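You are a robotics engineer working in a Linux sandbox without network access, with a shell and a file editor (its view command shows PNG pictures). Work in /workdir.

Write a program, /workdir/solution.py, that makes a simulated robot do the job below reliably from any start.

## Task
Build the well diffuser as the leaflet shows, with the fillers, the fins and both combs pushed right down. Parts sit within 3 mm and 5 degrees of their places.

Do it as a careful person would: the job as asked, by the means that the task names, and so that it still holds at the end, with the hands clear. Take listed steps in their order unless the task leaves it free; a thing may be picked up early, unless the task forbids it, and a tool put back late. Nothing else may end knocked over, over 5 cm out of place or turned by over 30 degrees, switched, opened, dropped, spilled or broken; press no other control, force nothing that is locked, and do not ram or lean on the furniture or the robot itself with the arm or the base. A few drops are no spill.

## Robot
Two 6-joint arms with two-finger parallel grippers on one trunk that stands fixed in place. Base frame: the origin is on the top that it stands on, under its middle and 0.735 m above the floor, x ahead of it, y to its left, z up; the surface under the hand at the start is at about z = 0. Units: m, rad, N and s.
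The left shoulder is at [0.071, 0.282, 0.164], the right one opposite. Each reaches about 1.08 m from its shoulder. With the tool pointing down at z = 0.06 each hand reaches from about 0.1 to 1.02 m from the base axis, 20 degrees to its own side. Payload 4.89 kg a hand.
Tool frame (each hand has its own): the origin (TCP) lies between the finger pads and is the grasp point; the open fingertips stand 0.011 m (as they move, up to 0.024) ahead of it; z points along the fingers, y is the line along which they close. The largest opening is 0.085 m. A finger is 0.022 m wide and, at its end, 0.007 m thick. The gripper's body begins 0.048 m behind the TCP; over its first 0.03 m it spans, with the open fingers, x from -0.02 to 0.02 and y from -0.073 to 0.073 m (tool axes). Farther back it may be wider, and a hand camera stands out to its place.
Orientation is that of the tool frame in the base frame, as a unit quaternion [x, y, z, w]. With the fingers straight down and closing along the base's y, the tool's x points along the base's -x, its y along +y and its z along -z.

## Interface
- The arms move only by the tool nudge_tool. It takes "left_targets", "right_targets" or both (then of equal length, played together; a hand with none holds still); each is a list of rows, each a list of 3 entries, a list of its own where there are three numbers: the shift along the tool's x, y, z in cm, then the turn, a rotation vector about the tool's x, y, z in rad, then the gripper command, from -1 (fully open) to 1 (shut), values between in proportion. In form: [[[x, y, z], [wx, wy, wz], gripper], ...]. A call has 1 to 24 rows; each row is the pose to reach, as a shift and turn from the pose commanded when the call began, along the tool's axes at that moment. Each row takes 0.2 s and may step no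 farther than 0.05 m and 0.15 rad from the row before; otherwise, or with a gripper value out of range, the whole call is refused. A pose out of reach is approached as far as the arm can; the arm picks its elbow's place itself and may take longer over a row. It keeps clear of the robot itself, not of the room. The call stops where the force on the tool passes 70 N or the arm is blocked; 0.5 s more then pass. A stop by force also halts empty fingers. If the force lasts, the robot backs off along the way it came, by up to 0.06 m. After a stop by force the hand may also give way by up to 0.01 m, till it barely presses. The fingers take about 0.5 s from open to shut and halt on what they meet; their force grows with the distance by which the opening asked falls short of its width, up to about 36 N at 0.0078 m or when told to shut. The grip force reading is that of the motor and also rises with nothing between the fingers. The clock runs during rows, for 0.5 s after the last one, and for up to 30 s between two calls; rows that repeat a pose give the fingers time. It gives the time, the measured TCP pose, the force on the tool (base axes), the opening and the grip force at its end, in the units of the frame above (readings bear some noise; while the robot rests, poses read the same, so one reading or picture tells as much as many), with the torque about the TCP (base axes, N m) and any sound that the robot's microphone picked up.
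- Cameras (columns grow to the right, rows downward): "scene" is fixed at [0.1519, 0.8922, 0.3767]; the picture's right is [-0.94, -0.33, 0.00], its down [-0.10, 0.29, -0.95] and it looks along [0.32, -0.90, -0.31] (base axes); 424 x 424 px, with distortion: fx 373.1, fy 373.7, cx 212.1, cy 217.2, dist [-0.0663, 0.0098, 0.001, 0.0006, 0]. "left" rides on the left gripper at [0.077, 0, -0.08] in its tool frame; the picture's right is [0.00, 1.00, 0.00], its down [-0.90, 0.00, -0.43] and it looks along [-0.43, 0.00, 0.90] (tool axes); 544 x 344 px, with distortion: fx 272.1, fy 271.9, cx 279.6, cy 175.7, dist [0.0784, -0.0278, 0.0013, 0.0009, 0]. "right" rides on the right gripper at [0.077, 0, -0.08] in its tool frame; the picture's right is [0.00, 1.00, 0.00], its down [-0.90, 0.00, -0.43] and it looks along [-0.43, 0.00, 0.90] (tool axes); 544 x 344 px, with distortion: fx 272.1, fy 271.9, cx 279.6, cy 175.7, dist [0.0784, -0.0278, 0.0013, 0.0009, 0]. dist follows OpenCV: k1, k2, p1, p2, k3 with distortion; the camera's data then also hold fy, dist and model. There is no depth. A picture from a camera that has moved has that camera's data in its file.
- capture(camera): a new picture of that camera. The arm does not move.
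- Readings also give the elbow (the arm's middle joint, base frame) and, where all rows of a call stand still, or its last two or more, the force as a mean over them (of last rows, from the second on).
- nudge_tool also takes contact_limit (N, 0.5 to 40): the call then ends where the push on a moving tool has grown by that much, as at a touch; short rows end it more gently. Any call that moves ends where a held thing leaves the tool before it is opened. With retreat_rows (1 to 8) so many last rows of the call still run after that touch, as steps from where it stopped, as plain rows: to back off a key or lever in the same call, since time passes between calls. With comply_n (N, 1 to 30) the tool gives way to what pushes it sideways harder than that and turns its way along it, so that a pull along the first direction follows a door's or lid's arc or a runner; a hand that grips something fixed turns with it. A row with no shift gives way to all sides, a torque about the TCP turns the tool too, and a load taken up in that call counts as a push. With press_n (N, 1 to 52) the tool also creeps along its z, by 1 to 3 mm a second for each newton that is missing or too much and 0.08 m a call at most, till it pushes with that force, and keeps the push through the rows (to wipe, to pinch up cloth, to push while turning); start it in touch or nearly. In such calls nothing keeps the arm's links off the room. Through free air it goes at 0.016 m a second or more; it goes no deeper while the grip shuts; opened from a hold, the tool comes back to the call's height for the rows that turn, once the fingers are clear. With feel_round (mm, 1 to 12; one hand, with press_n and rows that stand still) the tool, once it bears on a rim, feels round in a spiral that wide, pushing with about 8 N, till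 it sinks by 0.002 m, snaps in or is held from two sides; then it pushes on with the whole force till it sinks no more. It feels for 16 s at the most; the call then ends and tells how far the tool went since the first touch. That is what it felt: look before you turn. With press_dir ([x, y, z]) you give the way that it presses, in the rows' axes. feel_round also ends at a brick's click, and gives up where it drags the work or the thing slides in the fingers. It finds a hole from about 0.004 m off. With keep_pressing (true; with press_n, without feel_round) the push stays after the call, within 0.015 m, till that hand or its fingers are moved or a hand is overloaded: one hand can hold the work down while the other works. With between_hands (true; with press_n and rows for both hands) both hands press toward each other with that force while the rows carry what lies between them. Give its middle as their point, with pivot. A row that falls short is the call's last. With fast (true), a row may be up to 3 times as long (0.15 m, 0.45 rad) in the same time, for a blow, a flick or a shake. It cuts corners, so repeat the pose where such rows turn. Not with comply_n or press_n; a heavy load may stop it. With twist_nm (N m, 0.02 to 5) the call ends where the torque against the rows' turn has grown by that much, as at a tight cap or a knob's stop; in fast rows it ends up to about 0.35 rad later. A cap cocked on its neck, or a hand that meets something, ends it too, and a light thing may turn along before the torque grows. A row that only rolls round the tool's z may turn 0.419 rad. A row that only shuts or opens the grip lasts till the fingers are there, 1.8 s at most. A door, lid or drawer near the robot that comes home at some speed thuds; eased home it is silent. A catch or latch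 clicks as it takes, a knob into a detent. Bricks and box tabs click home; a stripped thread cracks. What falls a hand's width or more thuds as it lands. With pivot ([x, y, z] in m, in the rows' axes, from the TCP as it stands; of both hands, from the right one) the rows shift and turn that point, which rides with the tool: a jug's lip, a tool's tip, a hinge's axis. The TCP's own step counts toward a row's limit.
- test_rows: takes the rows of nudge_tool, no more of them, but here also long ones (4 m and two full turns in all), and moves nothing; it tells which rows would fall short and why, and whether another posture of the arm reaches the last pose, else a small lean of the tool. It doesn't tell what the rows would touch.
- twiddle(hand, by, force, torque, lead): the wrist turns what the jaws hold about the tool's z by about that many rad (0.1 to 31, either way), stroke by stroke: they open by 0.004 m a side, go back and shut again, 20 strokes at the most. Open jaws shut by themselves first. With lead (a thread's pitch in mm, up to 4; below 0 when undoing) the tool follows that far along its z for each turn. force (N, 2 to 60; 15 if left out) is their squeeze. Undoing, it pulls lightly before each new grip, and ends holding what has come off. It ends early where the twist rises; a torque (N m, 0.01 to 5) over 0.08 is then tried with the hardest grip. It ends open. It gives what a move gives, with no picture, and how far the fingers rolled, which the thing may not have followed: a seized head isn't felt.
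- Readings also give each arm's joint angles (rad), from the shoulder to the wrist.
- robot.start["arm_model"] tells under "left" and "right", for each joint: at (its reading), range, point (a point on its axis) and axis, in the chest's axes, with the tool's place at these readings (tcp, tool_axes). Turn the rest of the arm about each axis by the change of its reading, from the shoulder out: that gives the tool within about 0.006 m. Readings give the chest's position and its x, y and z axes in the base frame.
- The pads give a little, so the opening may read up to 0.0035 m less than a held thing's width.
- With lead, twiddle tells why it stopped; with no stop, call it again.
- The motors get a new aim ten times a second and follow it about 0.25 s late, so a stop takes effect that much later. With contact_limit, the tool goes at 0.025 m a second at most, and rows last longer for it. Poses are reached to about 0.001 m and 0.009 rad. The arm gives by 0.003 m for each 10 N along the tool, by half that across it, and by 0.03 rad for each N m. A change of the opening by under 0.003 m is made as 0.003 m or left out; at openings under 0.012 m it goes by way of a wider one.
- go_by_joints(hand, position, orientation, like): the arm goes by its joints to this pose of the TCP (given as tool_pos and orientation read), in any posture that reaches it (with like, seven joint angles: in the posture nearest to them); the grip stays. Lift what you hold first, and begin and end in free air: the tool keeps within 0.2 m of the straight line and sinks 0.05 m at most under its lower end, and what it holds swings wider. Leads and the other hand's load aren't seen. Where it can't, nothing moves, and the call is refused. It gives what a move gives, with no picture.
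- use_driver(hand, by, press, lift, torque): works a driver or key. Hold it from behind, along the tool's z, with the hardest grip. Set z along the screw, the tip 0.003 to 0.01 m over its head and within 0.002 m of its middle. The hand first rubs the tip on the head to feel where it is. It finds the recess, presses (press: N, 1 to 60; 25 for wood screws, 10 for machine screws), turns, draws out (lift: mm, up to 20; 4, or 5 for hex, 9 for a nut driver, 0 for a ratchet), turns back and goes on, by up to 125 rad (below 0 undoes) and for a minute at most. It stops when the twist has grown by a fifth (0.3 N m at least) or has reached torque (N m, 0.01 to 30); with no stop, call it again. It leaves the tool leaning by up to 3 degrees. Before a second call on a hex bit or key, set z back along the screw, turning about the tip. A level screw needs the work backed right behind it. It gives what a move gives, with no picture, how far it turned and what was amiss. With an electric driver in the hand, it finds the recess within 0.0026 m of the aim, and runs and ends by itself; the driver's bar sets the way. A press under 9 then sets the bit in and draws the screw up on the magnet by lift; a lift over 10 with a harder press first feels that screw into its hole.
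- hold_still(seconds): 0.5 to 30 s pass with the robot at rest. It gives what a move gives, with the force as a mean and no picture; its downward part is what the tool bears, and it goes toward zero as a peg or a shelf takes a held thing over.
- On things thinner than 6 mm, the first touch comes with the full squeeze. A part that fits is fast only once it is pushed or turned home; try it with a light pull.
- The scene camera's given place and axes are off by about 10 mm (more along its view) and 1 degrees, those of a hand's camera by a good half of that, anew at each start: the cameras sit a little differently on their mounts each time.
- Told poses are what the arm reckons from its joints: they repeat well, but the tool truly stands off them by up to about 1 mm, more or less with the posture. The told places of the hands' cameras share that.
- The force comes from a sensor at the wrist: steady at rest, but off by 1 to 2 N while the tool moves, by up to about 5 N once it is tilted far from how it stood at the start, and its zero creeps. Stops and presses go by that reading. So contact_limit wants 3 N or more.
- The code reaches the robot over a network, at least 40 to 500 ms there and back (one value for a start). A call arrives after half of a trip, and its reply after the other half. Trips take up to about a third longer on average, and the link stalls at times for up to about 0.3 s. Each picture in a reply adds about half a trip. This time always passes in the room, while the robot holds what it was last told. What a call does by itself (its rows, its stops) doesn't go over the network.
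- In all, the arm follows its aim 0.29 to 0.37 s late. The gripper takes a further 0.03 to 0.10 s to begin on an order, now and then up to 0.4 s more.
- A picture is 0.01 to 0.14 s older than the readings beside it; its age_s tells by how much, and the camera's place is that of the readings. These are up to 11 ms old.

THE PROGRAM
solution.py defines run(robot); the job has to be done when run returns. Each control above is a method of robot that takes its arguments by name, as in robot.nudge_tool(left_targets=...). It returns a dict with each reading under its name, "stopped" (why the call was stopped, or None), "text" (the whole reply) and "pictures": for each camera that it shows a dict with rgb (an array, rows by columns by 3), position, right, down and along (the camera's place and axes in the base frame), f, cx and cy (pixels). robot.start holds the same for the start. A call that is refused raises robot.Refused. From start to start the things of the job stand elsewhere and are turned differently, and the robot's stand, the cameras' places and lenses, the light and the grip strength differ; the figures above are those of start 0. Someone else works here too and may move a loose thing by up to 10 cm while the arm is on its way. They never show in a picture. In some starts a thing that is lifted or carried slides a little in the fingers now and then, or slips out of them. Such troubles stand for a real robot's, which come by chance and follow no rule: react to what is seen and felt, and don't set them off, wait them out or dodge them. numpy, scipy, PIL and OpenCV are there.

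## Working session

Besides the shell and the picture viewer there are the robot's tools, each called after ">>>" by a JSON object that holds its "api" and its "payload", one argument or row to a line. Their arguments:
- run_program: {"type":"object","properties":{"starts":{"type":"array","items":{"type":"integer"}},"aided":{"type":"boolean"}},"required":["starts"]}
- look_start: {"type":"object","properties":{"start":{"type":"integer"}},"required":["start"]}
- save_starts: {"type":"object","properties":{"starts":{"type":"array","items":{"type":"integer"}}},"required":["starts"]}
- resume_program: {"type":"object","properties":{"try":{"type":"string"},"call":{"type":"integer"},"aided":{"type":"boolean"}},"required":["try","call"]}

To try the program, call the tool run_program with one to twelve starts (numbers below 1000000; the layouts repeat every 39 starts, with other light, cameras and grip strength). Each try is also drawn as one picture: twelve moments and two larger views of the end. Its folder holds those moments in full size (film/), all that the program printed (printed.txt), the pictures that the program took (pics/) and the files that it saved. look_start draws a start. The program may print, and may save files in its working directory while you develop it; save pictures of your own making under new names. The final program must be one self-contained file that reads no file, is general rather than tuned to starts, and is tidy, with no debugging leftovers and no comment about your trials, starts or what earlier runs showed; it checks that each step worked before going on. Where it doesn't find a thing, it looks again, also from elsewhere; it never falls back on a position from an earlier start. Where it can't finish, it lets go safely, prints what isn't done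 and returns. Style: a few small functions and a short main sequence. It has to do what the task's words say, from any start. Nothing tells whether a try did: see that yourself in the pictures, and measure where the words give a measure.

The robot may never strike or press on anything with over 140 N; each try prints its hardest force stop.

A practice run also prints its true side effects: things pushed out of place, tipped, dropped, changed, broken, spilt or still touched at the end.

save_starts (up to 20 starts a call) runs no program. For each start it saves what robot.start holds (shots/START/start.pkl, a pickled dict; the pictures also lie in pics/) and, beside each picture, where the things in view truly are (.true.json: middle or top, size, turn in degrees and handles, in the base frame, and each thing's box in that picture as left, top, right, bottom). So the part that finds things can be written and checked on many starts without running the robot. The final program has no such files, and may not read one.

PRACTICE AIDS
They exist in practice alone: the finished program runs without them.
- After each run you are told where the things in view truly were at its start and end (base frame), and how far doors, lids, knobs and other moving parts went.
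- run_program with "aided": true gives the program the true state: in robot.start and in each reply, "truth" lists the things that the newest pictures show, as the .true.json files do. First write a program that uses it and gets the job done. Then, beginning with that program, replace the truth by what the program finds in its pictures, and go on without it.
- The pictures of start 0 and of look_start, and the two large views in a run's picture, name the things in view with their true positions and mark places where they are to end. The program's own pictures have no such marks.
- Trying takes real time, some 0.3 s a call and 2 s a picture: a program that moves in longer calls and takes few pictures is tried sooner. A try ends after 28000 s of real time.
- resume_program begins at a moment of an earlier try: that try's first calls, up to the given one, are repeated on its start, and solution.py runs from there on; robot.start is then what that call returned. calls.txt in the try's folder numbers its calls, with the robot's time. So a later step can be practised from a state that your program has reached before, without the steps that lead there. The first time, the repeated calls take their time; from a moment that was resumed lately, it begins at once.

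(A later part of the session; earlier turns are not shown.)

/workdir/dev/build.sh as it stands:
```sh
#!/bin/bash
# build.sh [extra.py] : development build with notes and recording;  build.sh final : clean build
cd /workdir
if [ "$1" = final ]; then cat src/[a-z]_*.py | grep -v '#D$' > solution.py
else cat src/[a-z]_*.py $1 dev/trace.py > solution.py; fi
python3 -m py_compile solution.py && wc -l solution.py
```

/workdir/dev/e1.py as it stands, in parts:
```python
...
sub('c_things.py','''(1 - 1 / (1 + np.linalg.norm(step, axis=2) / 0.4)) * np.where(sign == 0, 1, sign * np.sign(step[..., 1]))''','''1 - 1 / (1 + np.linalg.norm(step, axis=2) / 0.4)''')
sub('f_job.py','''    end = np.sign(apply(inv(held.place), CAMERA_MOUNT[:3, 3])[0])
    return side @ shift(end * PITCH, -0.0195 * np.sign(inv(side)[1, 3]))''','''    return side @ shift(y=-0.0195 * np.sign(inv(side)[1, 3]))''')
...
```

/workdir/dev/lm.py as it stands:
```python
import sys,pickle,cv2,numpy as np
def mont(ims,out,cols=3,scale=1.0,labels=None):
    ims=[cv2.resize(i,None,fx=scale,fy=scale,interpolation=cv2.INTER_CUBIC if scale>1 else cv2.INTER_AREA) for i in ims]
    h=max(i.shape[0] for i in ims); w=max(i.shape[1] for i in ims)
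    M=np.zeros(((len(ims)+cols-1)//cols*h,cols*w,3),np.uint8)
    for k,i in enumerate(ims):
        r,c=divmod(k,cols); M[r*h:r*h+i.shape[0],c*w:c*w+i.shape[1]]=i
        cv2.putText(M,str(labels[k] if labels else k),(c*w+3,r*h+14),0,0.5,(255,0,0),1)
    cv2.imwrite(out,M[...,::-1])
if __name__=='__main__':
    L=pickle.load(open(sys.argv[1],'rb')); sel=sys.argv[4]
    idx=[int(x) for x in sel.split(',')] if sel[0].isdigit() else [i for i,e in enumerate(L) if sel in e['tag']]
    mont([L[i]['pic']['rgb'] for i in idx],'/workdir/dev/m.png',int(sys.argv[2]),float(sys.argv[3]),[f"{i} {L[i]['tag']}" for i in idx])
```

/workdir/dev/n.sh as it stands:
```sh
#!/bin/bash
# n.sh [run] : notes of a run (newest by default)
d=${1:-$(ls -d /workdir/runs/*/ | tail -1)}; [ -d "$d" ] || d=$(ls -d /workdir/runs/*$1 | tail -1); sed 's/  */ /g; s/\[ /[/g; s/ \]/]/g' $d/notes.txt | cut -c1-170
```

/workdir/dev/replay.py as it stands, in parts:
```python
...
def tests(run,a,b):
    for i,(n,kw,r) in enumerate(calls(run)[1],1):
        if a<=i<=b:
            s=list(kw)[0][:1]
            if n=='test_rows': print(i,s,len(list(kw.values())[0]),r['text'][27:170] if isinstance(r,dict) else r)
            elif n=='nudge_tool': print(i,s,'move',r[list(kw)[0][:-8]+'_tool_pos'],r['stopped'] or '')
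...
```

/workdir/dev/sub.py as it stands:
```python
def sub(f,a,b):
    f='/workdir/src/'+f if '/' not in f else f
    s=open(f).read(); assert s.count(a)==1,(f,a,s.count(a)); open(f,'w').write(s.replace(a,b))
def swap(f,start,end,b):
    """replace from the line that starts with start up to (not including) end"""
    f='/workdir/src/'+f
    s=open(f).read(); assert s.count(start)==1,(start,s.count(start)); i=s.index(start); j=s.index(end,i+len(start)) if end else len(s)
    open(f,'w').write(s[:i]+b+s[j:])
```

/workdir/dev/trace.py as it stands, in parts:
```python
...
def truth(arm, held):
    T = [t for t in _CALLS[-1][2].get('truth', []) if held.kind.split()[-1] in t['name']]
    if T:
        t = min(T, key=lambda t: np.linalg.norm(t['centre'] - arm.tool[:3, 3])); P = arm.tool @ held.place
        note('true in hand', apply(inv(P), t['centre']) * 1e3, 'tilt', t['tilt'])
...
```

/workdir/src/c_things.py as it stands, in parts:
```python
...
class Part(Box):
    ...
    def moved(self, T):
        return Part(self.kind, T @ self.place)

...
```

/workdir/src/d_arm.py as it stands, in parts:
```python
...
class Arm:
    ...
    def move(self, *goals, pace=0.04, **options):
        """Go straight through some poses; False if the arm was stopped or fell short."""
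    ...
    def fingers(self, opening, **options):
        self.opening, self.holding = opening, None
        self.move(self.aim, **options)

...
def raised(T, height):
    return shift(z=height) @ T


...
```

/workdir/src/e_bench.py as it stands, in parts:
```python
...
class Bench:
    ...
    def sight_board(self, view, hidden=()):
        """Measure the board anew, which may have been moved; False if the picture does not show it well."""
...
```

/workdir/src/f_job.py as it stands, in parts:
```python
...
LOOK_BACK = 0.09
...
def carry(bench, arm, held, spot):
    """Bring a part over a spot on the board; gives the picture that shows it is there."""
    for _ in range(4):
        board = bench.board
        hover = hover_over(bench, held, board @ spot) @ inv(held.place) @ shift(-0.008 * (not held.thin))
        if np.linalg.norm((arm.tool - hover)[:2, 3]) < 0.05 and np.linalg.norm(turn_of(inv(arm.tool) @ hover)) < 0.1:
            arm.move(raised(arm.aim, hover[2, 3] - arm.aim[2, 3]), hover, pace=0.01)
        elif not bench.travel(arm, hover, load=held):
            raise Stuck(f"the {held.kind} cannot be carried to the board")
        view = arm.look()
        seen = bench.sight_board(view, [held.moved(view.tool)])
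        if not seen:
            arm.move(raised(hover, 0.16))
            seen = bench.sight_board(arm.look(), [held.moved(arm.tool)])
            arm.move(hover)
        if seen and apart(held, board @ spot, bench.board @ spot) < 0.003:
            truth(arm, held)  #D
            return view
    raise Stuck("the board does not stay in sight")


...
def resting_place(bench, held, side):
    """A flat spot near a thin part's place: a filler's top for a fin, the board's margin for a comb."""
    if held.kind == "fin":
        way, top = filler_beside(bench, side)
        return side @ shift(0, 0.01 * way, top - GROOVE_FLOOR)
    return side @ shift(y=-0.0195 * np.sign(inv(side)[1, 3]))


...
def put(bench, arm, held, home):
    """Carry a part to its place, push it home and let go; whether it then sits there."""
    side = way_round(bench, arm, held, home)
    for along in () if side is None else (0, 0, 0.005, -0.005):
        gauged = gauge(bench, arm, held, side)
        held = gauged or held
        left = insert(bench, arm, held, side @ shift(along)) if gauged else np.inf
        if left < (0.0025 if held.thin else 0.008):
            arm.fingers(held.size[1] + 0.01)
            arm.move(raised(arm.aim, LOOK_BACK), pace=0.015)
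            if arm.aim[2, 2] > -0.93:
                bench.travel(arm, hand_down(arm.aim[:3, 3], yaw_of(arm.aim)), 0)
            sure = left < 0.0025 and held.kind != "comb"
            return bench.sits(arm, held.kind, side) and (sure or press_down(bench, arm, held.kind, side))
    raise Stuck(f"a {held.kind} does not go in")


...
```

```bash
cd /workdir/dev; python3 - <<'E'
from sub import *
sub('f_job.py','''    bench.sight_board(view, [held.moved(view.tool)])
    truth(arm, held)  #D
    return held
''','''    if held.kind == "fin":
        bench.sight_board(view, [held.moved(view.tool)])
    truth(arm, held)  #D
    return held
''')
sub('f_job.py','''    for along in () if side is None else (0, 0, 0.005, -0.005):
''','''    step = 0.002 if held.kind == "comb" else 0.005
    for along in () if side is None else (0, 0, step, -step):
''')
sub('f_job.py','''            arm.fingers(held.size[1] + 0.01)
            arm.move(raised(arm.aim, LOOK_BACK), pace=0.015)
''','''            for slack in (0.01, 0.002, 0.01) if held.kind == "fin" else (0.01,):  # closing loosely stands a fin upright
                arm.fingers(held.size[1] + slack)
            arm.move(raised(arm.aim, LOOK_BACK), pace=0.015)
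''')
E
./n.sh 036_start28 | awk -F'[][]' '$2>=112 && $2<200' | cut -c1-130;  ./n.sh 036_start36 | awk -F'[][]' '$2>=155 && $2<215' | cut -c1-130
```

```text
[116] board 0.948 outline 1 [0.317 0.533] 0.674
[116] stray? 0.0668 -0.674 0 [0.162 -0.072 0.018] [-0.039 -0.082 0.996]
[116] stray? 0.551 -0.0996 0 [0.365 0.154 0.036] [-0.039 -0.257 0.965]
[116] stray? 0.898 0.579 0 [0.235 -0.072 0.012] [0.011 -0.001 -1.]
[116] stray? 0.904 0.579 0 [0.235 -0.072 0.012] [0.011 0.001 1.]
[116] stray? 0.902 0.579 0 [0.235 -0.072 0.012] [0.012 -0.001 -1.]
[116] stray? 0.902 0.579 0 [0.235 -0.072 0.012] [0.011 0.001 1.]
[116] stray? 0.46 0.563 0 [0.236 -0.075 0.005] [-0.018 0.734 0.679]
[116] stray? 0.569 0.526 0 [0.233 -0.07 0.015] [-0.02 0.999 0.047]
[116] stray? 0.552 0.515 0 [0.237 -0.075 0.007] [0.008 0.824 -0.566]
[116] cuts [0.4, 5.91]
[116] stray 1.19 [0.235 -0.072 0.012] [0. -0. -1.]
[116] true stray off [0.437 0.329 0.] tilt 180 mine 180 [0.0, 0.024]
[120] == low filler right at [0.235 -0.072 0.012] grip 2 [-0.034 -0. -0.019] 1.22e-16
[126] pinch True [-0.205 -0.311 -0.176] [-0.2 0.2 0.9]
[127] gripped 0
[154] board 0.94 outline 1 [0.28 0.197] 1.2
[154] stray? 0 -1.07 0 [0.235 -0.072 0.012] [0. -0. -1.]
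[154] stray? 0.419 -0.0763 0 [0.368 0.157 0.032] [0.008 -0.131 0.991]
[154] stray? 0.677 0.674 0 [0.284 -0.155 0.01] [-0.003 0.999 0.048]
[154] stray? 0.682 0.674 0 [0.284 -0.155 0.01] [-0.004 0.999 0.048]
[154] stray? 0.681 0.674 0 [0.284 -0.155 0.01] [-0.003 0.999 0.048]
[154] stray? 0.682 0.674 0 [0.284 -0.155 0.01] [-0.003 0.999 0.047]
[154] stray? 0.447 0.603 0 [0.284 -0.156 0.012] [-0.002 0.865 -0.501]
[154] stray? 0.937 0.706 0 [0.285 -0.156 0.012] [0.002 0. -1.]
[154] stray? 0.46 0.613 0 [0.286 -0.157 0.011] [0.006 -0.595 -0.803]
[154] cuts [5.69, 0.4]
[154] stray 1.24 [0.285 -0.156 0.012] [0. 0. -1.]
[154] true stray off [-0.231 -0.601 0.] tilt 180 mine 180 [0.0, 0.024]
[156] == low filler right at [0.285 -0.156 0.012] grip 2 [0.034 0. -0.019] -1.22e-16
[163] pinch True [0.379 -0.018 0.126] [0.1 0.8 1.1]
[164] gripped 0.0286
[167] TEXT stopped in row 17 (right hand): the held thing left the tool; the commanded pose is now the measured one
[167] DROPPED low filler [0.331 -0.097 0.158]
[193] board 0.972 outline 0 [0.227 -0.098] 0.807
[193] stray? 0.0973 -0.26 0 [0.287 -0.154 0.009] [-0.1 0.123 -0.987]
[193] stray? 0.338 -0.0603 0 [0.37 0.157 0.033] [0.135 0. 0.991]
[193] stray? 0.597 0.666 0 [0.27 -0.164 0.012] [0.011 0.986 -0.164]
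[193] stray? 0.596 0.666 0 [0.27 -0.164 0.012] [0.011 0.986 -0.164]
[193] stray? 0.931 0.638 0 [0.271 -0.164 0.012] [0.006 -0.018 1.]
[193] stray? 0.928 0.638 0 [0.271 -0.164 0.012] [0.006 -0.018 1.]
[193] stray? 0.353 0.456 0 [0.27 -0.164 0.013] [-0.051 0.631 0.774]
[193] stray? 0.558 0.611 0 [0.268 -0.164 0.009] [0.008 1. -0.001]
[193] stray? 0.433 0.534 0 [0.269 -0.164 0.01] [-0.003 0.828 -0.561]
[193] cuts [0.4, 0.07]
[193] stray 1.23 [0.271 -0.164 0.012] [0. -0. 1.]
[193] true stray off [-0.585 -0.562 0.] tilt 0 mine 0 [0.0, 0.024]
[195] == low filler right at [0.271 -0.164 0.012] grip 0 [-0. 0. 0.019] 1.22e-16
[199] pinch True [-0.392 -0.158 0.345] [0.2 0.2 0.9]
[159] board 0.978 outline 0 [-0.162 -0.325] -0.648
[159] stray? 0.0175 -0.159 0 [0.113 -0.242 0.007] [-0.08 0.034 0.996]
[159] stray? 0.292 -0.181 0 [0.318 0.125 0.028] [0.01 -0.091 0.996]
[159] stray? 0.949 0.697 0 [0.166 0.05 0.011] [-0.005 0.009 1.]
[159] stray? 0.951 0.696 0 [0.166 0.05 0.011] [0.005 -0.009 1.]
[159] stray? 0.771 0.639 0 [0.167 0.049 0.009] [0.004 0.999 -0.05]
[159] stray? 0.764 0.639 0 [0.167 0.049 0.009] [0.005 0.999 -0.051]
[159] stray? 0.54 0.656 0 [0.165 0.051 0.009] [-0.035 0.674 0.738]
[159] stray? 0.765 0.639 0 [0.167 0.049 0.009] [0.005 0.999 -0.051]
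[159] stray? 0.455 0.602 0 [0.166 0.049 0.017] [-0.045 0.678 -0.733]
[159] cuts [0.4, 0.04]
[159] stray 1.25 [0.166 0.05 0.012] [0. -0. 1.]
[159] true stray off [-0.065 -0.236 0.] tilt 0 mine 0 [0.0, 0.024]
[188] board 0.984 outline 1 [0.613 -0.133] 3.13
[188] stray? 0.106 -0.101 0 [0.115 -0.239 0.02] [-0.087 -0.756 0.649]
[188] stray? 0.48 -0.119 0 [0.319 0.126 0.03] [-0.009 -0.059 0.998]
[188] stray? 0.913 0.877 0 [0.167 0.05 0.013] [0.008 0.005 1.]
[188] stray? 0.913 0.877 0 [0.167 0.05 0.013] [0.008 -0.005 -1.]
[188] stray? 0.913 0.877 0 [0.167 0.05 0.013] [-0.008 -0.005 1.]
[188] stray? 0.912 0.877 0 [0.167 0.05 0.013] [0.008 0.005 1.]
[188] stray? 0.545 0.526 0 [0.167 0.048 0.01] [0.002 0.359 0.933]
[188] stray? 0.761 0.788 0 [0.168 0.048 0.01] [0.005 1. -0.]
[188] stray? 0.4 0.622 0 [0.168 0.047 0.009] [0.006 0.764 -0.645]
[188] cuts [0.4, 0.05]
[188] stray 1.21 [0.167 0.05 0.012] [0. 0. 1.]
[188] true stray off [-0.829 -0.179 0.] tilt 0 mine 0 [0.0, 0.024]
[190] == low filler left at [0.167 0.05 0.012] grip 0 [-0. 0. 0.019] 1.22e-16
[195] pinch True [-0.195 -0.089 0.371] [-1. -0.7 -0.7]
[196] gripped 0.0284
[201] board 0.967 outline 5 [-0.213 -0.255] -0.941
[201] true in hand [-0.804 0.086 0.512] tilt 0
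[201] held 0.86 change [0.3 0.3 -1.1] 1.13
[204] lowered True off [-0.117 -0.486 -0.626] [0. -0.1 -0.5]
[206] push 11 -> [0. -0.2 0.9] [0. 0.1 0.]
[206] pushed False off [-0. -0.3 -1.1] [0. -0.2 0.9]
[209] leans []
[209] board 0.975 outline 0 [-0.068 -0.] 1.23
[209] check 80 0
[214] == middling filler right at [0.404 -0.166 0.018] grip 0 [-0. 0. 0.021] 1.22e-16
```

```bash
cd /workdir/dev; sed -i 's/^_ODDS = .*/_ODDS = {0.029: 0.0, 0.004: 0.25, 0.006: 0.6}/; s/^_ROWS = .*/_ROWS = (8, 24)/; s/^_SEED = .*/_SEED = 11/' inject.py; ./build.sh /workdir/dev/inject.py; cat d.sh
```

```text
1615 solution.py
#!/bin/bash
# d.sh run : the story of the drops in a run
grep -E 'INJECTED|DROPPED|stray|==.*grip -?[12]|cuts|move ended|TEXT|drag' /workdir/runs/$1/notes.txt | grep -v 'stray?' | cut -c1-130
```

>>> {"api": "run_program", "payload": {
  "starts": [0,3,5,6,10,11],
  "aided": true
}}

```text
start 0: the program ran to its end; ended at 1306 s after 781 calls; force stops 0; side effects: none; picture: runs/039_start0/film.png
truly, at the start (base frame, m): grooved backboard middle [0.314, -0.067, 0.016], turned -178.0 degrees; low well filler middle [0.164, -0.188, 0.012], turned -96.0 degrees; low well filler middle [0.228, -0.257, 0.012], turned -88.0 degrees; middling well filler middle [0.218, -0.32, 0.018], turned -100.0 degrees; middling well filler middle [0.405, -0.218, 0.018], turned -109.0 degrees; high well filler middle [0.393, -0.31, 0.024], turned -109.0 degrees; plywood fin middle [0.34, 0.425, 0.045], turned 13.0 degrees; plywood fin middle [0.347, 0.397, 0.045], turned 13.0 degrees; plywood fin middle [0.353, 0.37, 0.045], turned 13.0 degrees; plywood fin middle [0.359, 0.343, 0.045], turned 13.0 degrees; plywood fin middle [0.366, 0.316, 0.045], turned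 13.0 degrees; plywood fin middle [0.372, 0.288, 0.045], turned 13.0 degrees; plywood fin middle [0.379, 0.261, 0.045], turned 13.0 degrees; plywood fin middle [0.385, 0.234, 0.045], turned 13.0 degrees; walnut comb middle [0.378, -0.399, 0.04], turned 10.0 degrees; walnut comb middle [0.384, -0.435, 0.04], turned 10.0 degrees
truly, at the end (base frame, m): grooved backboard middle [0.314, -0.068, 0.016], turned -178.0 degrees; low well filler middle [0.416, -0.065, 0.03], turned 2.0 degrees; middling well filler middle [0.349, -0.068, 0.036], turned 2.0 degrees; high well filler middle [0.314, -0.068, 0.042], turned 2.0 degrees; plywood fin middle [0.433, -0.064, 0.045], turned -88.0 degrees; plywood fin middle [0.399, -0.065, 0.045], turned -88.0 degrees; plywood fin middle [0.365, -0.066, 0.045], turned -88.0 degrees; plywood fin middle [0.331, -0.067, 0.045], turned 92.0 degrees; plywood fin middle [0.297, -0.069, 0.045], turned 92.0 degrees; walnut comb middle [0.316, -0.122, 0.05], turned 2.0 degrees; three-inch tile block middle [0.413, 0.706, 0.038], turned -96.0 degrees; maple sample middle [0.289, -0.794, 0.008], turned -102.0 degrees; walnut sample middle [0.195, -0.738, 0.008], turned -93.0 degrees; three-inch tile block middle [0.407, 0.627, 0.038], turned -101.0 degrees; leaflet middle [0.503, -1.045, 0.133], turned -97.0 degrees
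Not finished: the comb is out of reach. Still to go in: comb

start 3: the program ran to its end; ended at 665 s after 390 calls; force stops 0; side effects: none; picture: runs/039_start3/film.png
truly, at the start (base frame, m): grooved backboard middle [0.188, 0.1, 0.016], turned -94.0 degrees; low well filler middle [0.202, -0.091, 0.012], turned -90.0 degrees; low well filler middle [0.175, -0.158, 0.012], turned -89.0 degrees; middling well filler middle [0.176, -0.212, 0.018], turned -95.0 degrees; middling well filler middle [0.344, -0.061, 0.018], turned 67.0 degrees; high well filler middle [0.395, -0.215, 0.024], turned 76.0 degrees; plywood fin middle [0.252, 0.533, 0.045], turned 11.0 degrees; plywood fin middle [0.258, 0.505, 0.045], turned 11.0 degrees; plywood fin middle [0.263, 0.478, 0.045], turned 11.0 degrees; plywood fin middle [0.268, 0.45, 0.045], turned 11.0 degrees; plywood fin middle [0.274, 0.423, 0.045], turned 11.0 degrees; plywood fin middle [0.279, 0.395, 0.045], turned 11.0 degrees; plywood fin middle [0.284, 0.368, 0.045], turned 11.0 degrees; plywood fin middle [0.29, 0.34, 0.045], turned 11.0 degrees; walnut comb middle [0.353, -0.328, 0.04], turned -30.0 degrees; walnut comb middle [0.335, -0.359, 0.04], turned -30.0 degrees
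truly, at the end (base frame, m): grooved backboard middle [0.186, 0.1, 0.016], turned -94.0 degrees; low well filler middle [0.194, 0.202, 0.03], turned -94.0 degrees; middling well filler middle [0.189, 0.134, 0.036], turned -94.0 degrees; middling well filler middle [0.184, 0.066, 0.036], turned 86.0 degrees; high well filler middle [0.186, 0.1, 0.042], turned 86.0 degrees; plywood fin middle [0.252, 0.533, 0.045], turned 11.0 degrees; plywood fin middle [0.258, 0.505, 0.045], turned 11.0 degrees; plywood fin middle [0.263, 0.478, 0.045], turned 11.0 degrees; plywood fin middle [0.268, 0.45, 0.045], turned 11.0 degrees; plywood fin middle [0.28, 0.236, 0.016], turned -71.0 degrees; plywood fin middle [0.182, 0.049, 0.045], turned 176.0 degrees; plywood fin middle [0.181, 0.015, 0.045], turned 176.0 degrees; plywood fin middle [0.178, -0.019, 0.045], turned -4.0 degrees; walnut comb middle [0.353, -0.328, 0.04], turned -30.0 degrees; walnut comb middle [0.335, -0.359, 0.04], turned -30.0 degrees; three-inch tile block middle [0.363, 0.806, 0.038], turned -96.0 degrees
Not finished: the fin is out of reach. Still to go in: fin, fin, fin, fin, fin, comb, comb

start 5: the program ran to its end; ended at 328 s after 222 calls; force stops 0; side effects: none; picture: runs/039_start5/film.png
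truly, at the start (base frame, m): grooved backboard middle [0.249, 0.091, 0.016], turned 27.0 degrees; low well filler middle [0.296, -0.091, 0.012], turned -90.0 degrees; middling well filler middle [0.382, -0.18, 0.018], turned -180.0 degrees; high well filler middle [0.482, -0.199, 0.024], turned 178.0 degrees; plywood fin middle [0.482, 0.462, 0.045], turned -8.0 degrees; plywood fin middle [0.478, 0.434, 0.045], turned -8.0 degrees; plywood fin middle [0.474, 0.406, 0.045], turned -8.0 degrees; plywood fin middle [0.47, 0.379, 0.045], turned -8.0 degrees; plywood fin middle [0.466, 0.351, 0.045], turned -8.0 degrees; plywood fin middle [0.462, 0.323, 0.045], turned -8.0 degrees; plywood fin middle [0.458, 0.295, 0.045], turned -8.0 degrees; plywood fin middle [0.454, 0.268, 0.045], turned -8.0 degrees; walnut comb middle [0.318, -0.335, 0.04], turned -12.0 degrees; walnut comb middle [0.311, -0.37, 0.04], turned -12.0 degrees; leaflet middle [0.667, 0.054, 0.133], turned -97.0 degrees; slotted fin holder middle [0.468, 0.365, 0.013], turned -98.0 degrees
truly, at the end (base frame, m): grooved backboard middle [0.249, 0.09, 0.016], turned 27.0 degrees; low well filler middle [0.159, 0.043, 0.03], turned 28.0 degrees; low well filler middle [0.339, 0.137, 0.03], turned 27.0 degrees; middling well filler middle [0.219, 0.075, 0.036], turned 28.0 degrees; middling well filler middle [0.279, 0.106, 0.036], turned -153.0 degrees; high well filler middle [0.249, 0.09, 0.042], turned -153.0 degrees; plywood fin middle [0.482, 0.462, 0.045], turned -8.0 degrees; plywood fin middle [0.478, 0.434, 0.045], turned -8.0 degrees; plywood fin middle [0.474, 0.406, 0.045], turned -8.0 degrees; plywood fin middle [0.47, 0.379, 0.045], turned -8.0 degrees; plywood fin middle [0.466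, 0.351, 0.045], turned -8.0 degrees; plywood fin middle [0.462, 0.323, 0.045], turned -8.0 degrees; plywood fin middle [0.458, 0.295, 0.045], turned -8.0 degrees; plywood fin middle [0.181, 0.057, 0.051], turned -62.0 degrees; walnut comb middle [0.318, -0.335, 0.04], turned -12.0 degrees; walnut comb middle [0.311, -0.37, 0.04], turned -12.0 degrees
Not finished: a fin does not go in. Still to go in: fin, fin, fin, fin, fin, fin, fin, fin, comb, comb

start 6: the program ran to its end; ended at 357 s after 213 calls; force stops 0; side effects: none; picture: runs/039_start6/film.png
truly, at the start (base frame, m): grooved backboard middle [0.311, 0.119, 0.016], turned -162.0 degrees; low well filler middle [0.352, -0.052, 0.012], turned -88.0 degrees; low well filler middle [0.312, -0.153, 0.012], turned -123.0 degrees; middling well filler middle [0.165, -0.131, 0.018], turned -114.0 degrees; middling well filler middle [0.432, -0.134, 0.018], turned -121.0 degrees; high well filler middle [0.57, -0.135, 0.024], turned -109.0 degrees; plywood fin middle [0.28, 0.496, 0.045], turned 25.0 degrees; plywood fin middle [0.292, 0.471, 0.045], turned 25.0 degrees; plywood fin middle [0.304, 0.445, 0.045], turned 25.0 degrees; plywood fin middle [0.315, 0.42, 0.045], turned 25.0 degrees; plywood fin middle [0.327, 0.394, 0.045], turned 25.0 degrees; plywood fin middle [0.339, 0.369, 0.045], turned 25.0 degrees; plywood fin middle [0.35, 0.343, 0.045], turned 25.0 degrees; plywood fin middle [0.362, 0.318, 0.045], turned 25.0 degrees; walnut comb middle [0.347, -0.315, 0.04], turned -23.0 degrees; walnut comb middle [0.333, -0.348, 0.04], turned -23.0 degrees
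truly, at the end (base frame, m): grooved backboard middle [0.311, 0.118, 0.016], turned -162.0 degrees; low well filler middle [0.214, 0.087, 0.03], turned 18.0 degrees; low well filler middle [0.409, 0.149, 0.03], turned 18.0 degrees; middling well filler middle [0.344, 0.128, 0.036], turned 18.0 degrees; middling well filler middle [0.279, 0.108, 0.036], turned 18.0 degrees; high well filler middle [0.311, 0.118, 0.042], turned 18.0 degrees; plywood fin middle [0.28, 0.496, 0.045], turned 25.0 degrees; plywood fin middle [0.292, 0.471, 0.045], turned 25.0 degrees; plywood fin middle [0.304, 0.445, 0.045], turned 25.0 degrees; plywood fin middle [0.315, 0.42, 0.045], turned 25.0 degrees; plywood fin middle [0.327, 0.394, 0.045], turned 25.0 degrees; plywood fin middle [0.339, 0.369, 0.045], turned 25.0 degrees; plywood fin middle [0.35, 0.343, 0.045], turned 25.0 degrees; plywood fin middle [0.344, 0.235, 0.012], turned 18.0 degrees; walnut comb middle [0.347, -0.315, 0.04], turned -23.0 degrees; walnut comb middle [0.333, -0.348, 0.04], turned -23.0 degrees
Not finished: the fin is out of reach. Still to go in: fin, fin, fin, fin, fin, fin, fin, fin, comb, comb

start 10: the program ran to its end; ended at 1815 s after 1148 calls; force stops 0; side effects: none; picture: runs/039_start10/film.png
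truly, at the start (base frame, m): grooved backboard middle [0.307, -0.15, 0.016], turned 176.0 degrees; low well filler middle [0.234, -0.349, 0.012], turned -91.0 degrees; low well filler middle [0.275, -0.398, 0.012], turned -85.0 degrees; middling well filler middle [0.229, -0.476, 0.018], turned -68.0 degrees; middling well filler middle [0.262, -0.287, 0.018], turned 84.0 degrees; high well filler middle [0.458, -0.47, 0.024], turned 105.0 degrees; plywood fin middle [0.402, 0.252, 0.045], turned 10.0 degrees; plywood fin middle [0.407, 0.224, 0.045], turned 10.0 degrees; plywood fin middle [0.412, 0.197, 0.045], turned 10.0 degrees; plywood fin middle [0.417, 0.169, 0.045], turned 10.0 degrees; plywood fin middle [0.421, 0.142, 0.045], turned 10.0 degrees; plywood fin middle [0.426, 0.114, 0.045], turned 10.0 degrees; plywood fin middle [0.431, 0.087, 0.045], turned 10.0 degrees; plywood fin middle [0.436, 0.059, 0.045], turned 10.0 degrees; walnut comb middle [0.204, -0.572, 0.04], turned 18.0 degrees; walnut comb middle [0.215, -0.606, 0.04], turned 18.0 degrees
truly, at the end (base frame, m): grooved backboard middle [0.306, -0.152, 0.016], turned 177.0 degrees; low well filler middle [0.407, -0.157, 0.03], turned -3.0 degrees; low well filler middle [0.204, -0.146, 0.03], turned -3.0 degrees; middling well filler middle [0.271, -0.149, 0.036], turned -3.0 degrees; middling well filler middle [0.339, -0.154, 0.036], turned 177.0 degrees; high well filler middle [0.305, -0.152, 0.042], turned 177.0 degrees; plywood fin middle [0.187, -0.145, 0.045], turned -93.0 degrees; plywood fin middle [0.221, -0.147, 0.045], turned -93.0 degrees; plywood fin middle [0.255, -0.149, 0.045], turned -93.0 degrees; plywood fin middle [0.289, -0.151, 0.045], turned -93.0 degrees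; plywood fin middle [0.323, -0.152, 0.045], turned -93.0 degrees; plywood fin middle [0.357, -0.154, 0.045], turned -93.0 degrees; plywood fin middle [0.391, -0.156, 0.045], turned -93.0 degrees; plywood fin middle [0.425, -0.158, 0.045], turned -93.0 degrees; walnut comb middle [0.308, -0.098, 0.05], turned 177.0 degrees; doweled backer middle [0.44, 0.81, 0.013], turned -97.0 degrees

start 11: the program ran to its end; ended at 276 s after 199 calls; force stops 0; side effects: none; picture: runs/039_start11/film.png
truly, at the start (base frame, m): grooved backboard middle [0.262, -0.06, 0.016], turned -121.0 degrees; low well filler middle [0.142, -0.274, 0.012], turned -64.0 degrees; middling well filler middle [0.219, -0.395, 0.018], turned -122.0 degrees; middling well filler middle [0.385, -0.281, 0.018], turned -108.0 degrees; high well filler middle [0.402, -0.358, 0.024], turned -102.0 degrees; plywood fin middle [0.308, 0.338, 0.045], turned 22.0 degrees; plywood fin middle [0.318, 0.312, 0.045], turned 22.0 degrees; plywood fin middle [0.329, 0.286, 0.045], turned 22.0 degrees; plywood fin middle [0.339, 0.261, 0.045], turned 22.0 degrees; plywood fin middle [0.35, 0.235, 0.045], turned 22.0 degrees; plywood fin middle [0.36, 0.209, 0.045], turned 22.0 degrees; plywood fin middle [0.371, 0.183, 0.045], turned 22.0 degrees; plywood fin middle [0.381, 0.157, 0.045], turned 22.0 degrees; walnut comb middle [0.301, -0.484, 0.04], turned 2.0 degrees; walnut comb middle [0.303, -0.52, 0.04], turned 2.0 degrees; leaflet middle [0.596, -0.194, 0.133], turned -95.0 degrees
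truly, at the end (base frame, m): grooved backboard middle [0.262, -0.06, 0.016], turned -121.0 degrees; low well filler middle [0.21, -0.147, 0.03], turned -121.0 degrees; low well filler middle [0.314, 0.028, 0.03], turned 59.0 degrees; middling well filler middle [0.219, -0.395, 0.018], turned -122.0 degrees; middling well filler middle [0.244, -0.088, 0.036], turned -121.0 degrees; high well filler middle [0.402, -0.358, 0.024], turned -102.0 degrees; plywood fin middle [0.308, 0.338, 0.045], turned 22.0 degrees; plywood fin middle [0.318, 0.312, 0.045], turned 22.0 degrees; plywood fin middle [0.36, 0.209, 0.045], turned 22.0 degrees; plywood fin middle [0.371, 0.183, 0.045], turned 22.0 degrees; plywood fin middle [0.381, 0.157, 0.045], turned 22.0 degrees; walnut comb middle [0.301, -0.484, 0.04], turned 2.0 degrees; walnut comb middle [0.303, -0.52, 0.04], turned 2.0 degrees; maple sample middle [0.289, -0.844, 0.008], turned -102.0 degrees; two-inch tile block middle [0.335, 0.663, 0.025], turned -97.0 degrees; walnut sample middle [0.195, -0.788, 0.008], turned -93.0 degrees
Not finished: the middling filler is out of reach. Still to go in: middling filler, high filler, fin, fin, fin, fin, fin, fin, fin, fin, comb, comb
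```

```bash
cd /workdir/dev; for s in 11 0 3 5 6 10; do echo "--- $s"; ./d.sh 039_start$s; done; ./n.sh 039_start11 | tail -22 | cut -c1-140
```

```text
--- 11
--- 0
[368] TEXT heard: thud
[368] INJECTED at row 12 of 20
[368] DROPPED fin [0.302 0.038 0.203]
[394]   cuts [0.02, 2.74]
[394] stray 1.11 [0.289 0.065 0.011] [-0.105 -0.987  0.119]
[394] true stray off [0.001 0.656 0.718] tilt 84 mine 83 [0.0, 0.024]
[395] == fin left at [0.289 0.065 0.011] grip 1 [ 0.034 -0.015 -0.   ] -1.22e-16
[465] TEXT heard: thud
[465] INJECTED at row 14 of 20
[465] DROPPED fin [ 0.341 -0.001  0.201]
[495]   cuts [0.02, 2.53]
[495] stray 1.14 [0.328 0.055 0.012] [-0.1   -0.986  0.137]
[495] true stray off [-0.36  -0.128  0.997] tilt 83 mine 82 [0.0, 0.026]
[499] == fin left at [0.328 0.055 0.012] grip 1 [ 0.034 -0.015 -0.   ] -1.22e-16
[752] INJECTED at row 11 of 18
[752] DROPPED comb [ 0.262 -0.109  0.203]
[778]   cuts [0.1, 0.08]
[778] stray 0.697 [ 0.343 -0.16   0.035] [-0.318  0.948 -0.035]
[778] true stray off [ 13.9  -7.5 -22. ] tilt 72 mine 92 [-0.001, 0.027]
--- 3
[359] TEXT heard: thud
[359] INJECTED at row 15 of 24
[359] DROPPED fin [0.285 0.195 0.203]
[385]   cuts [0.03, 2.32]
[385] stray 1.02 [0.281 0.236 0.016] [-0.004 -0.908  0.419]
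[385] true stray off [-0.646  0.386 -0.236] tilt 66 mine 65 [-0.001, 0.033]
--- 5
--- 6
[184] INJECTED at row 7 of 20
[184] DROPPED fin [0.298 0.208 0.197]
[210]   cuts [3.25, 0.04]
[210] stray 1.09 [0.345 0.235 0.012] [-0.007  0.946  0.325]
[210] true stray off [-1.2  0.4 -0.2] tilt 73 mine 71 [-0.001, 0.025]
--- 10
[73] TEXT stopped in row 5 (right hand): the held thing left the tool; the commanded pose is now the measured one
[73] DROPPED low filler [ 0.322 -0.309  0.147]
[99]   cuts [0.4, 0.08]
[99] stray 1.14 [ 0.302 -0.349  0.012] [ 0. -0.  1.]
[99] true stray off [-0.   1.3  0. ] tilt 0 mine 0 [0.0, 0.024]
[253] INJECTED at row 18 of 20
[253] DROPPED fin [ 0.416 -0.143  0.16 ]
[282]   cuts [0.03, 2.6]
[282] stray 1.05 [ 0.391 -0.129  0.05 ] [-0.012 -0.985  0.173]
[282] true stray off [-0.531  0.071  0.483] tilt 80 mine 80 [0.041, 0.059]
[283] == fin right at [ 0.391 -0.129  0.05 ] grip 1 [-0.034 -0.015  0.   ] 1.22e-16
[353] TEXT heard: thud
[353] INJECTED at row 10 of 20
[353] DROPPED fin [ 0.408 -0.057  0.196]
[383]   cuts [0.03, 2.53]
[383] stray 1.09 [ 0.397 -0.039  0.011] [-0.046 -0.977  0.207]
[383] true stray off [-0.2  0.8  1.1] tilt 79 mine 78 [0.0, 0.024]
[384] == fin right at [ 0.397 -0.039  0.011] grip 1 [-0.03  -0.018  0.   ] -0.247
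[612] TEXT heard: thud
[612] INJECTED at row 6 of 20
[612] DROPPED fin [0.325 0.09  0.197]
[638]   cuts [0.02, 1.02]
[638] stray 1.13 [0.246 0.198 0.002] [-0. -1. -0.]
[638] true stray off [ 0.315 -0.166  0.   ] tilt 90 mine 90 [0.0, 0.004]
[663]   cuts [0.02, 0.98]
[663] stray 1.15 [0.246 0.197 0.002] [ 0. -1. -0.]
[663] true stray off [0.156 0.63  0.   ] tilt 90 mine 90 [0.0, 0.004]
[666] == fin left at [0.246 0.197 0.002] grip 1 [-0.034 -0.015  0.   ] 1.22e-16
[785] TEXT heard: thud
[785] INJECTED at row 14 of 24
[785] DROPPED comb [ 0.351 -0.297  0.202]
[811]   cuts [0.4, 0.4]
[811] stray 0.593 [ 0.37  -0.313  0.032] [ 0. -0.  1.]
[811] true stray off [   4. -109.    0.] tilt 0 mine 0 [0.0, 0.064]
[836]   cuts [0.4, 0.4]
[836] stray 0.708 [ 0.374 -0.416  0.032] [ 0. -0.  1.]
[836] true stray off [-0.1 -6.   0. ] tilt 0 mine 0 [0.0, 0.064]
[861]   cuts [0.4, 0.4]
[861] stray 0.894 [ 0.374 -0.423  0.032] [-0. -0.  1.]
[861] true stray off [-0.219  0.662  0.   ] tilt 0 mine 0 [0.0, 0.064]
[929] TEXT heard: thud
[929] INJECTED at row 20 of 24
[929] DROPPED comb [ 0.322 -0.237  0.204]
[955]   cuts [0.07, 0.02]
[955] stray 0.642 [ 0.205 -0.627  0.027] [0.324 0.419 0.848]
[955] true stray off [189.9 286.6   4.9] tilt 0 mine 32 [0.0, 0.064]
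[981]   cuts [0.4, 0.4]
[981] stray 0.324 [ 0.12  -0.488  0.173] [0.531 0.584 0.614]
[981] true stray off [ 275.   148.1 -140.8] tilt 0 mine 52 [0.0, 0.064]
[999]   cuts [0.4, 0.4]
[999] stray 0.602 [ 0.199 -0.535  0.112] [0.949 0.092 0.302]
[999] true stray off [196.  194.9 -80.3] tilt 0 mine 72 [0.0, 0.064]
[1002] == comb right at [ 0.199 -0.535  0.112] grip -1 [-0.022  0.02   0.   ] -0.682
[1036]   cuts [0.4, 0.4]
[1036] stray 0.532 [ 0.326 -0.375  0.15 ] [-0.038 -0.81   0.585]
[1036] true stray off [  68.6   34.9 -117.5] tilt 0 mine 54 [0.0, 0.064]
[1061]   cuts [0.08, 0.07]
[1061] stray 0.855 [ 0.387 -0.332  0.032] [-0. -0.  1.]
[1061] true stray off [ 7.6 -8.   0. ] tilt 0 mine 0 [0.0, 0.064]
[1074] DROPPED comb [ 0.432 -0.384  0.094]
[1075] TEXT stopped in row 1 (right hand): the held thing left the tool; the commanded pose is now the measured one
[1075] move ended stopped in row 1 (right hand): the held thing left the tool; the commanded pose is now the measured one [-0. -0.
[1100]   cuts [0.4, 0.4]
[1100] stray 0.923 [ 0.398 -0.347  0.032] [ 0. -0.  1.]
[1100] true stray off [0.301 0.565 0.   ] tilt 0 mine 0 [0.0, 0.064]
[101] board 0.995 outline 7 [0.096 0.51] -2.85
[101] true in hand [0.836 -0.022 -0.277] tilt 0
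[101] held 0.783 change [-0.5 -0.7 -1.1] 15.1
[106] lowered True off [-0.316 -0.049 -0.031] [0.3 0.6 0.2]
[108] push 8.4 -> [-0.4 0.7 3.6] [0.2 -0.1 0.2]
[108] pushed False off [0.084 -0.449 -0.831] [-0.4 0.7 3.6]
[111] leans []
[111] board 0.969 outline 1 [-0.209 0.424] 3.4
[111] check 80 0
[116] == middling filler right at [0.385 -0.28 0.018] grip 0 [0. -0. 0.021] -1.22e-16
[120] part middling filler 0.864 0.966 [0.3 0.2 5.2] [-0.974 0.505] 9.13
[122] pinch True [-0.025 -0.21 -0.98] [-0.1 0.3 0.2]
[123] gripped 0.0284
[128] board 0.971 outline 1 [-0.225 -0.722] 2.69
[128] true in hand [0.924 -0.306 -0.362] tilt 0
[128] held 0.865 change [-1.2 -0.3 -1.2] 7.24
[131] lowered True off [0.521 -0.264 -0.239] [-0.1 -0.1 -0.3]
[133] push 11 -> [-0.3 -0.4 1.2] [0.1 -0.1 0.2]
[133] pushed False off [0.6 -0.3 -1.] [-0.3 -0.4 1.2]
[136] leans []
[136] board 0.963 outline 1 [-0.014 0.639] -1.09
[136] check 80 0
```

```bash
cd /workdir/dev; python3 - <<'E'
from replay import *
tests('039_start11',137,200)
E
./n.sh 039_start11 | grep "==" | cut -c1-100
```

```text
137 r 16 : row 7, 8, 9, 10, 11, 12, 13, 14, 15, 16 (row 7: the arm would meet the robot's body; short by 0.024 m and 0.052 rad; no clear posture reaches
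138 r 19 : row 10, 11, 12, 13, 14, 15, 16, 17, 18, 19 (row 10: the arm would meet the robot's body; short by 0.024 m and 0.052 rad; no clear posture rea
139 r 16 : row 7, 8, 9, 10, 11, 12, 13, 14, 15, 16 (row 7: the arm would meet the robot's body; short by 0.02 m and 0.052 rad; no clear posture reaches 
140 r 19 : row 10, 11, 12, 13, 14, 15, 16, 17, 18, 19 (row 10: the arm would meet the robot's body; short by 0.023 m and 0.052 rad; no clear posture rea
141 r 8 
142 r move [0.2197, -0.7002, 0.3796] 
143 r move [-0.1852, -0.8325, 0.4209] 
144 l 16  row 8, 9, 10, 11, 12, 13, 14, 15, 16 (row 8: the arm would meet the other arm; short by 0.068 m and 0.0 rad; no clear posture reaches the last
145 l 23  row 15, 16, 17, 18, 19, 20, 21, 22, 23 (row 15: the arm would meet the other arm; short by 0.07 m and 0.0 rad; no clear posture reaches the la
146 l 16  row 8, 9, 10, 11, 12, 13, 14, 15, 16 (row 8: the arm would meet the other arm; short by 0.07 m and 0.0 rad; no clear posture reaches the last 
147 l 24  row 16, 17, 18, 19, 20, 21, 22, 23, 24 (row 16: the arm would meet the other arm; short by 0.07 m and 0.0 rad; no clear posture reaches the la
148 l 16  row 8, 9, 10, 11, 12, 13, 14, 15, 16 (row 8: the arm would meet the other arm; short by 0.071 m and 0.0 rad; another posture of the arm reache
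149 l 24  row 16, 17, 18, 19, 20, 21, 22, 23, 24 (row 16: the arm would meet the other arm; short by 0.071 m and 0.0 rad; another posture of the arm rea
150 l 16  row 8, 9, 10, 11, 12, 13, 14, 15, 16 (row 8: the arm would meet the other arm; short by 0.047 m and 0.0 rad; no clear posture reaches the last
151 l 24  row 16, 17, 18, 19, 20, 21, 22, 23, 24 (row 16: the arm would meet the other arm; short by 0.047 m and 0.0 rad; no clear posture reaches the l
152 l 16  row 8, 9, 10, 11, 12, 13, 14, 15, 16 (row 8: the arm would meet the other arm; short by 0.047 m and 0.0 rad; no clear posture reaches the last
153 l 23  row 15, 16, 17, 18, 19, 20, 21, 22, 23 (row 15: the arm would meet the other arm; short by 0.047 m and 0.0 rad; no clear posture reaches the l
154 l 16  row 8, 9, 10, 11, 12, 13, 14, 15, 16 (row 8: the arm would meet the other arm; short by 0.07 m and 0.0 rad; another posture of the arm reaches
155 l 24  row 16, 17, 18, 19, 20, 21, 22, 23, 24 (row 16: the arm would meet the other arm; short by 0.071 m and 0.0 rad; another posture of the arm rea
156 l 16  row 7, 8, 9, 10, 11, 12, 13, 14, 15, 16 (row 7: joint 3 at its end (1 is at the shoulder); short by 0.051 m and 0.035 rad; no clear posture re
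157 l 24  row 15, 16, 17, 18, 19, 20, 21, 22, 23, 24 (row 15: joint 3 at its end (1 is at the shoulder); short by 0.036 m and 0.017 rad; no clear postur
158 l 16  row 7, 8, 9, 10, 11, 12, 13, 14, 15, 16 (row 7: the arm would meet the other arm; short by 0.005 m and 0.017 rad; another posture of the arm r
159 l 24  row 15, 16, 17, 18, 19, 20, 21, 22, 23, 24 (row 15: the arm would meet the other arm; short by 0.004 m and 0.017 rad; another posture of the a
160 l 16  row 7, 8, 10, 11, 14, 15, 16 (row 7: joint 3 at its end (1 is at the shoulder); short by 0.087 m and 0.07 rad; another posture of the arm reac
161 l 24  row 15, 16, 18, 19, 22, 23, 24 (row 15: joint 3 at its end (1 is at the shoulder); short by 0.059 m and 0.035 rad; another posture of the arm 
162 l 16  row 7, 8, 9, 10, 11, 12, 13, 14, 15, 16 (row 7: the arm would meet the other arm; short by 0.014 m and 0.035 rad; no clear posture reaches the
163 l 24  row 15, 16, 17, 18, 19, 20, 21, 22, 23, 24 (row 15: the arm would meet the other arm; short by 0.015 m and 0.087 rad; no clear posture reaches
164 l 16  row 7, 8, 9, 10, 11, 12, 13, 14, 15, 16 (row 7: joint 3 at its end (1 is at the shoulder); short by 0.017 m and 0.017 rad; another posture of 
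165 l 24  row 15, 16, 17, 18, 19, 20, 21, 22, 23, 24 (row 15: joint 3 at its end (1 is at the shoulder); short by 0.012 m and 0.017 rad; another posture
166 l 16  row 8, 9, 10, 11, 12, 13, 14, 15, 16 (row 8: the arm would meet the other arm; short by 0.056 m and 0.0 rad; no clear posture reaches the last
167 l 24  row 16, 17, 18, 19, 20, 21, 22, 23, 24 (row 16: the arm would meet the other arm; short by 0.056 m and 0.0 rad; no clear posture reaches the l
168 r 16 : row 8, 9, 10, 11, 12, 13, 14, 15, 16 (row 8: the arm would meet the robot's body; short by 0.126 m and 0.0 rad; no clear posture reaches the 
169 r 23 : row 15, 16, 17, 18, 19, 20, 21, 22, 23 (row 15: the arm would meet the robot's body; short by 0.126 m and 0.0 rad; no clear posture reaches t
170 r 16 : row 8, 9, 10, 11, 12, 13, 14, 15, 16 (row 8: the arm would meet the robot's body; short by 0.102 m and 0.0 rad; no clear posture reaches the 
171 r 23 : row 15, 16, 17, 18, 19, 20, 21, 22, 23 (row 15: the arm would meet the robot's body; short by 0.102 m and 0.0 rad; no clear posture reaches t
172 r 16 : row 7, 8, 9, 10, 11, 12, 13, 14, 15, 16 (row 7: the arm would meet the robot's body; short by 0.019 m and 0.07 rad; no clear posture reaches 
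173 r 23 : row 14, 15, 16, 17, 18, 19, 20, 21, 22, 23 (row 14: the arm would meet the robot's body; short by 0.015 m and 0.035 rad; no clear posture rea
174 l 16  row 7, 8, 9, 10, 11, 12, 13, 14, 15, 16 (row 7: joint 3 at its end (1 is at the shoulder); short by 0.201 m and 0.175 rad; no clear posture re
175 l 24  row 14, 15, 16, 17, 18, 19, 20, 21, 22, 23, 24 (row 14: joint 3 at its end (1 is at the shoulder); short by 0.018 m and 0.017 rad; no clear po
176 l 16  row 7, 8, 9, 10, 11, 12, 13, 14, 15, 16 (row 7: the arm would meet the other arm; short by 0.017 m and 0.052 rad; no clear posture reaches the
177 l 24  row 15, 16, 17, 18, 19, 20, 21, 22, 23, 24 (row 15: the arm would meet the other arm; short by 0.017 m and 0.157 rad; no clear posture reaches
178 l 16  row 7, 8, 9, 10, 11, 12, 13, 14, 15, 16 (row 7: joint 3 at its end (1 is at the shoulder); short by 0.245 m and 0.227 rad; no clear posture re
179 l 24  row 14, 15, 16, 17, 18, 19, 20, 21, 22, 23, 24 (row 14: joint 3 at its end (1 is at the shoulder); short by 0.037 m and 0.035 rad; no clear po
180 l 16  row 7, 8, 9, 10, 11, 12, 13, 14, 15, 16 (row 7: the arm would meet the other arm; short by 0.006 m and 0.017 rad; no clear posture reaches the
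181 l 24  row 15, 16, 17, 18, 19, 20, 21, 22, 23, 24 (row 15: the arm would meet the other arm; short by 0.005 m and 0.035 rad; no clear posture reaches
182 l 16  row 7, 8, 9, 10, 11, 12, 14, 15, 16 (row 7: joint 3 at its end (1 is at the shoulder); short by 0.157 m and 0.14 rad; another posture of the a
183 l 24  row 15, 16, 17, 18, 19, 20, 22, 23, 24 (row 15: joint 3 at its end (1 is at the shoulder); short by 0.101 m and 0.105 rad; another posture of 
184 l 16  row 7, 8, 9, 10, 11, 12, 13, 14, 15, 16 (row 7: the arm would meet the other arm; short by 0.016 m and 0.035 rad; no clear posture reaches the
185 l 24  row 15, 16, 17, 18, 19, 20, 21, 22, 23, 24 (row 15: the arm would meet the other arm; short by 0.017 m and 0.157 rad; no clear posture reaches
186 l 16  row 7, 8, 9, 10, 11, 12, 13, 14, 15, 16 (row 7: the arm would meet the other arm; short by 0.005 m and 0.0 rad; no clear posture reaches the l
187 l 23  row 14, 15, 16, 17, 18, 19, 20, 21, 22, 23 (row 14: the arm would meet the other arm; short by 0.005 m and 0.0 rad; no clear posture reaches t
188 l 16  row 7, 8, 9, 10, 11, 12, 13, 14, 15, 16 (row 7: joint 3 at its end (1 is at the shoulder); short by 0.05 m and 0.14 rad; no clear posture reac
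189 l 24  row 15, 16, 17, 18, 19, 20, 21, 22, 23, 24 (row 15: joint 3 at its end (1 is at the shoulder); short by 0.032 m and 0.192 rad; no clear postur
190 l 16  row 8, 9, 10, 11, 12, 13, 14, 15, 16 (row 8: the arm would meet the other arm; short by 0.054 m and 0.0 rad; no clear posture reaches the last
191 l 23  row 15, 16, 17, 18, 19, 20, 21, 22, 23 (row 15: the arm would meet the other arm; short by 0.054 m and 0.0 rad; no clear posture reaches the l
192 l 16  row 7, 8, 9, 10, 11, 12, 13, 14, 15, 16 (row 7: joint 3 at its end (1 is at the shoulder); short by 0.017 m and 0.035 rad; another posture of 
193 l 24  row 15, 16, 17, 18, 19, 20, 21, 22, 23, 24 (row 15: joint 3 at its end (1 is at the shoulder); short by 0.011 m and 0.052 rad; another posture
194 l 16  row 7, 8, 9, 10, 11, 12, 13, 14, 15, 16 (row 7: the arm would meet the other arm; short by 0.014 m and 0.017 rad; no clear posture reaches the
195 l 23  row 14, 15, 16, 17, 18, 19, 20, 21, 22, 23 (row 14: the arm would meet the other arm; short by 0.015 m and 0.017 rad; no clear posture reaches
196 l 16  row 7, 8, 10, 11, 14, 15, 16 (row 7: joint 3 at its end (1 is at the shoulder); short by 0.084 m and 0.209 rad; another posture of the arm rea
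197 l 24  row 15, 16, 18, 19, 22, 23, 24 (row 15: joint 3 at its end (1 is at the shoulder); short by 0.051 m and 0.332 rad; another posture of the arm 
198 r 7 
199 r move [0.3165, -0.8276, 0.419] 
[53] == low filler right at [0.058 -0.114 0.012] grip 0 [-0. 0. 0.019] 1.22e-16
[86] == low filler left at [0.142 -0.274 0.012] grip 0 [0. -0. 0.019] -1.22e-16
[116] == middling filler right at [0.385 -0.28 0.018] grip 0 [0. -0. 0.021] -1.22e-16
```

```bash
cd /workdir/dev; ls -d ../runs/*start11; for r in ../runs/*start11; do echo $r; grep -E "== midd" $r/notes.txt; cat $r/printed.txt | tail -1; done; cat layouts.py | head -40
```

```text
../runs/011_start11
../runs/028_start11
../runs/039_start11
../runs/011_start11
    right  0:p -0.25:p 0.25:p -0.5:p 0.5:- -0.75:p 0.75:p | 0:OK -0.25:OK 0.25:OK -0.5:- 0.5:OK -0.75:p 0.75:OK |
../runs/028_start11
[123] == middling filler right at [ 0.384 -0.28 ] grip [ 0.    -0.     0.021] -1.22e-16
[172] == middling filler right at [ 0.218 -0.394] grip [-0.041  0.     0.03 ] 0.479
../runs/039_start11
[116] == middling filler right at [ 0.385 -0.28   0.018] grip 0 [ 0.    -0.     0.021] -1.22e-16
Not finished: the middling filler is out of reach. Still to go in: middling filler, high filler, fin, fin, fin, fin, fin, fin, fin, fin, comb, comb
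import json,pickle,numpy as np,glob
def layout(s):
    th={}
    for c in ['scene','left','right']:
        for t in json.load(open(f'/workdir/shots/{s}/pics/000_{c}.true.json'))['things']:
            th[(t['name'],tuple(np.round(t['centre'],2)))]=t
    for f in glob.glob('/workdir/runs/01[01]_start*/log.pkl'):
        if int(f.split('start')[1].split('/')[0])%39==s:
            L=pickle.load(open(f,'rb'))
            for t in L[0].get('all',[]):
                if not any(u['name']==t['name'] and np.linalg.norm(np.subtract(u['centre'],t['centre']))<0.012 for u in th.values()): th[(t['name'],tuple(np.round(t['centre'],2)))]=t
    return list(th.values())
if __name__=='__main__':
  for s in range(39):
    T=layout(s); st=pickle.load(open(f'/workdir/shots/{s}/start.pkl','rb'))
    def near(name,b):
        P=[np.array(t['centre'][:2])+u*t['size'][0]/2*np.array([np.cos(np.radians(t['yaw'])),np.sin(np.radians(t['yaw']))]) for t in T if name in t['name'] for u in np.linspace(-1,1,9)]
        if not P: return '   -   '
        d=np.array(P)-b; r=np.linalg.norm(d,axis=1); k=r<0.23
        return f'{r.min():.2f}'+(f" az {np.degrees(np.arctan2(d[k,1],d[k,0])).min():.0f}..{np.degrees(np.arctan2(d[k,1],d[k,0])).max():.0f}" if k.any() else '')
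    B=[t for t in T if 'board' in t['name']]
    print(s,'n',len(T),'finL',near('fin',(.06,.42)),'finR',near('fin',(.06,-.42)),'comb',near('comb',(.06,-.42)),'B',B and (B[0]['centre'][:2],B[0]['yaw']),'hL %.2f hR %.2f'%(-st['left_joint angles'][0],-st['right_joint angles'][0]), np.round(st['left_tool_pos'],2),np.round(st['right_tool_pos'],2))grep: ../runs/011_start11/notes.txt: No such file or directory
```

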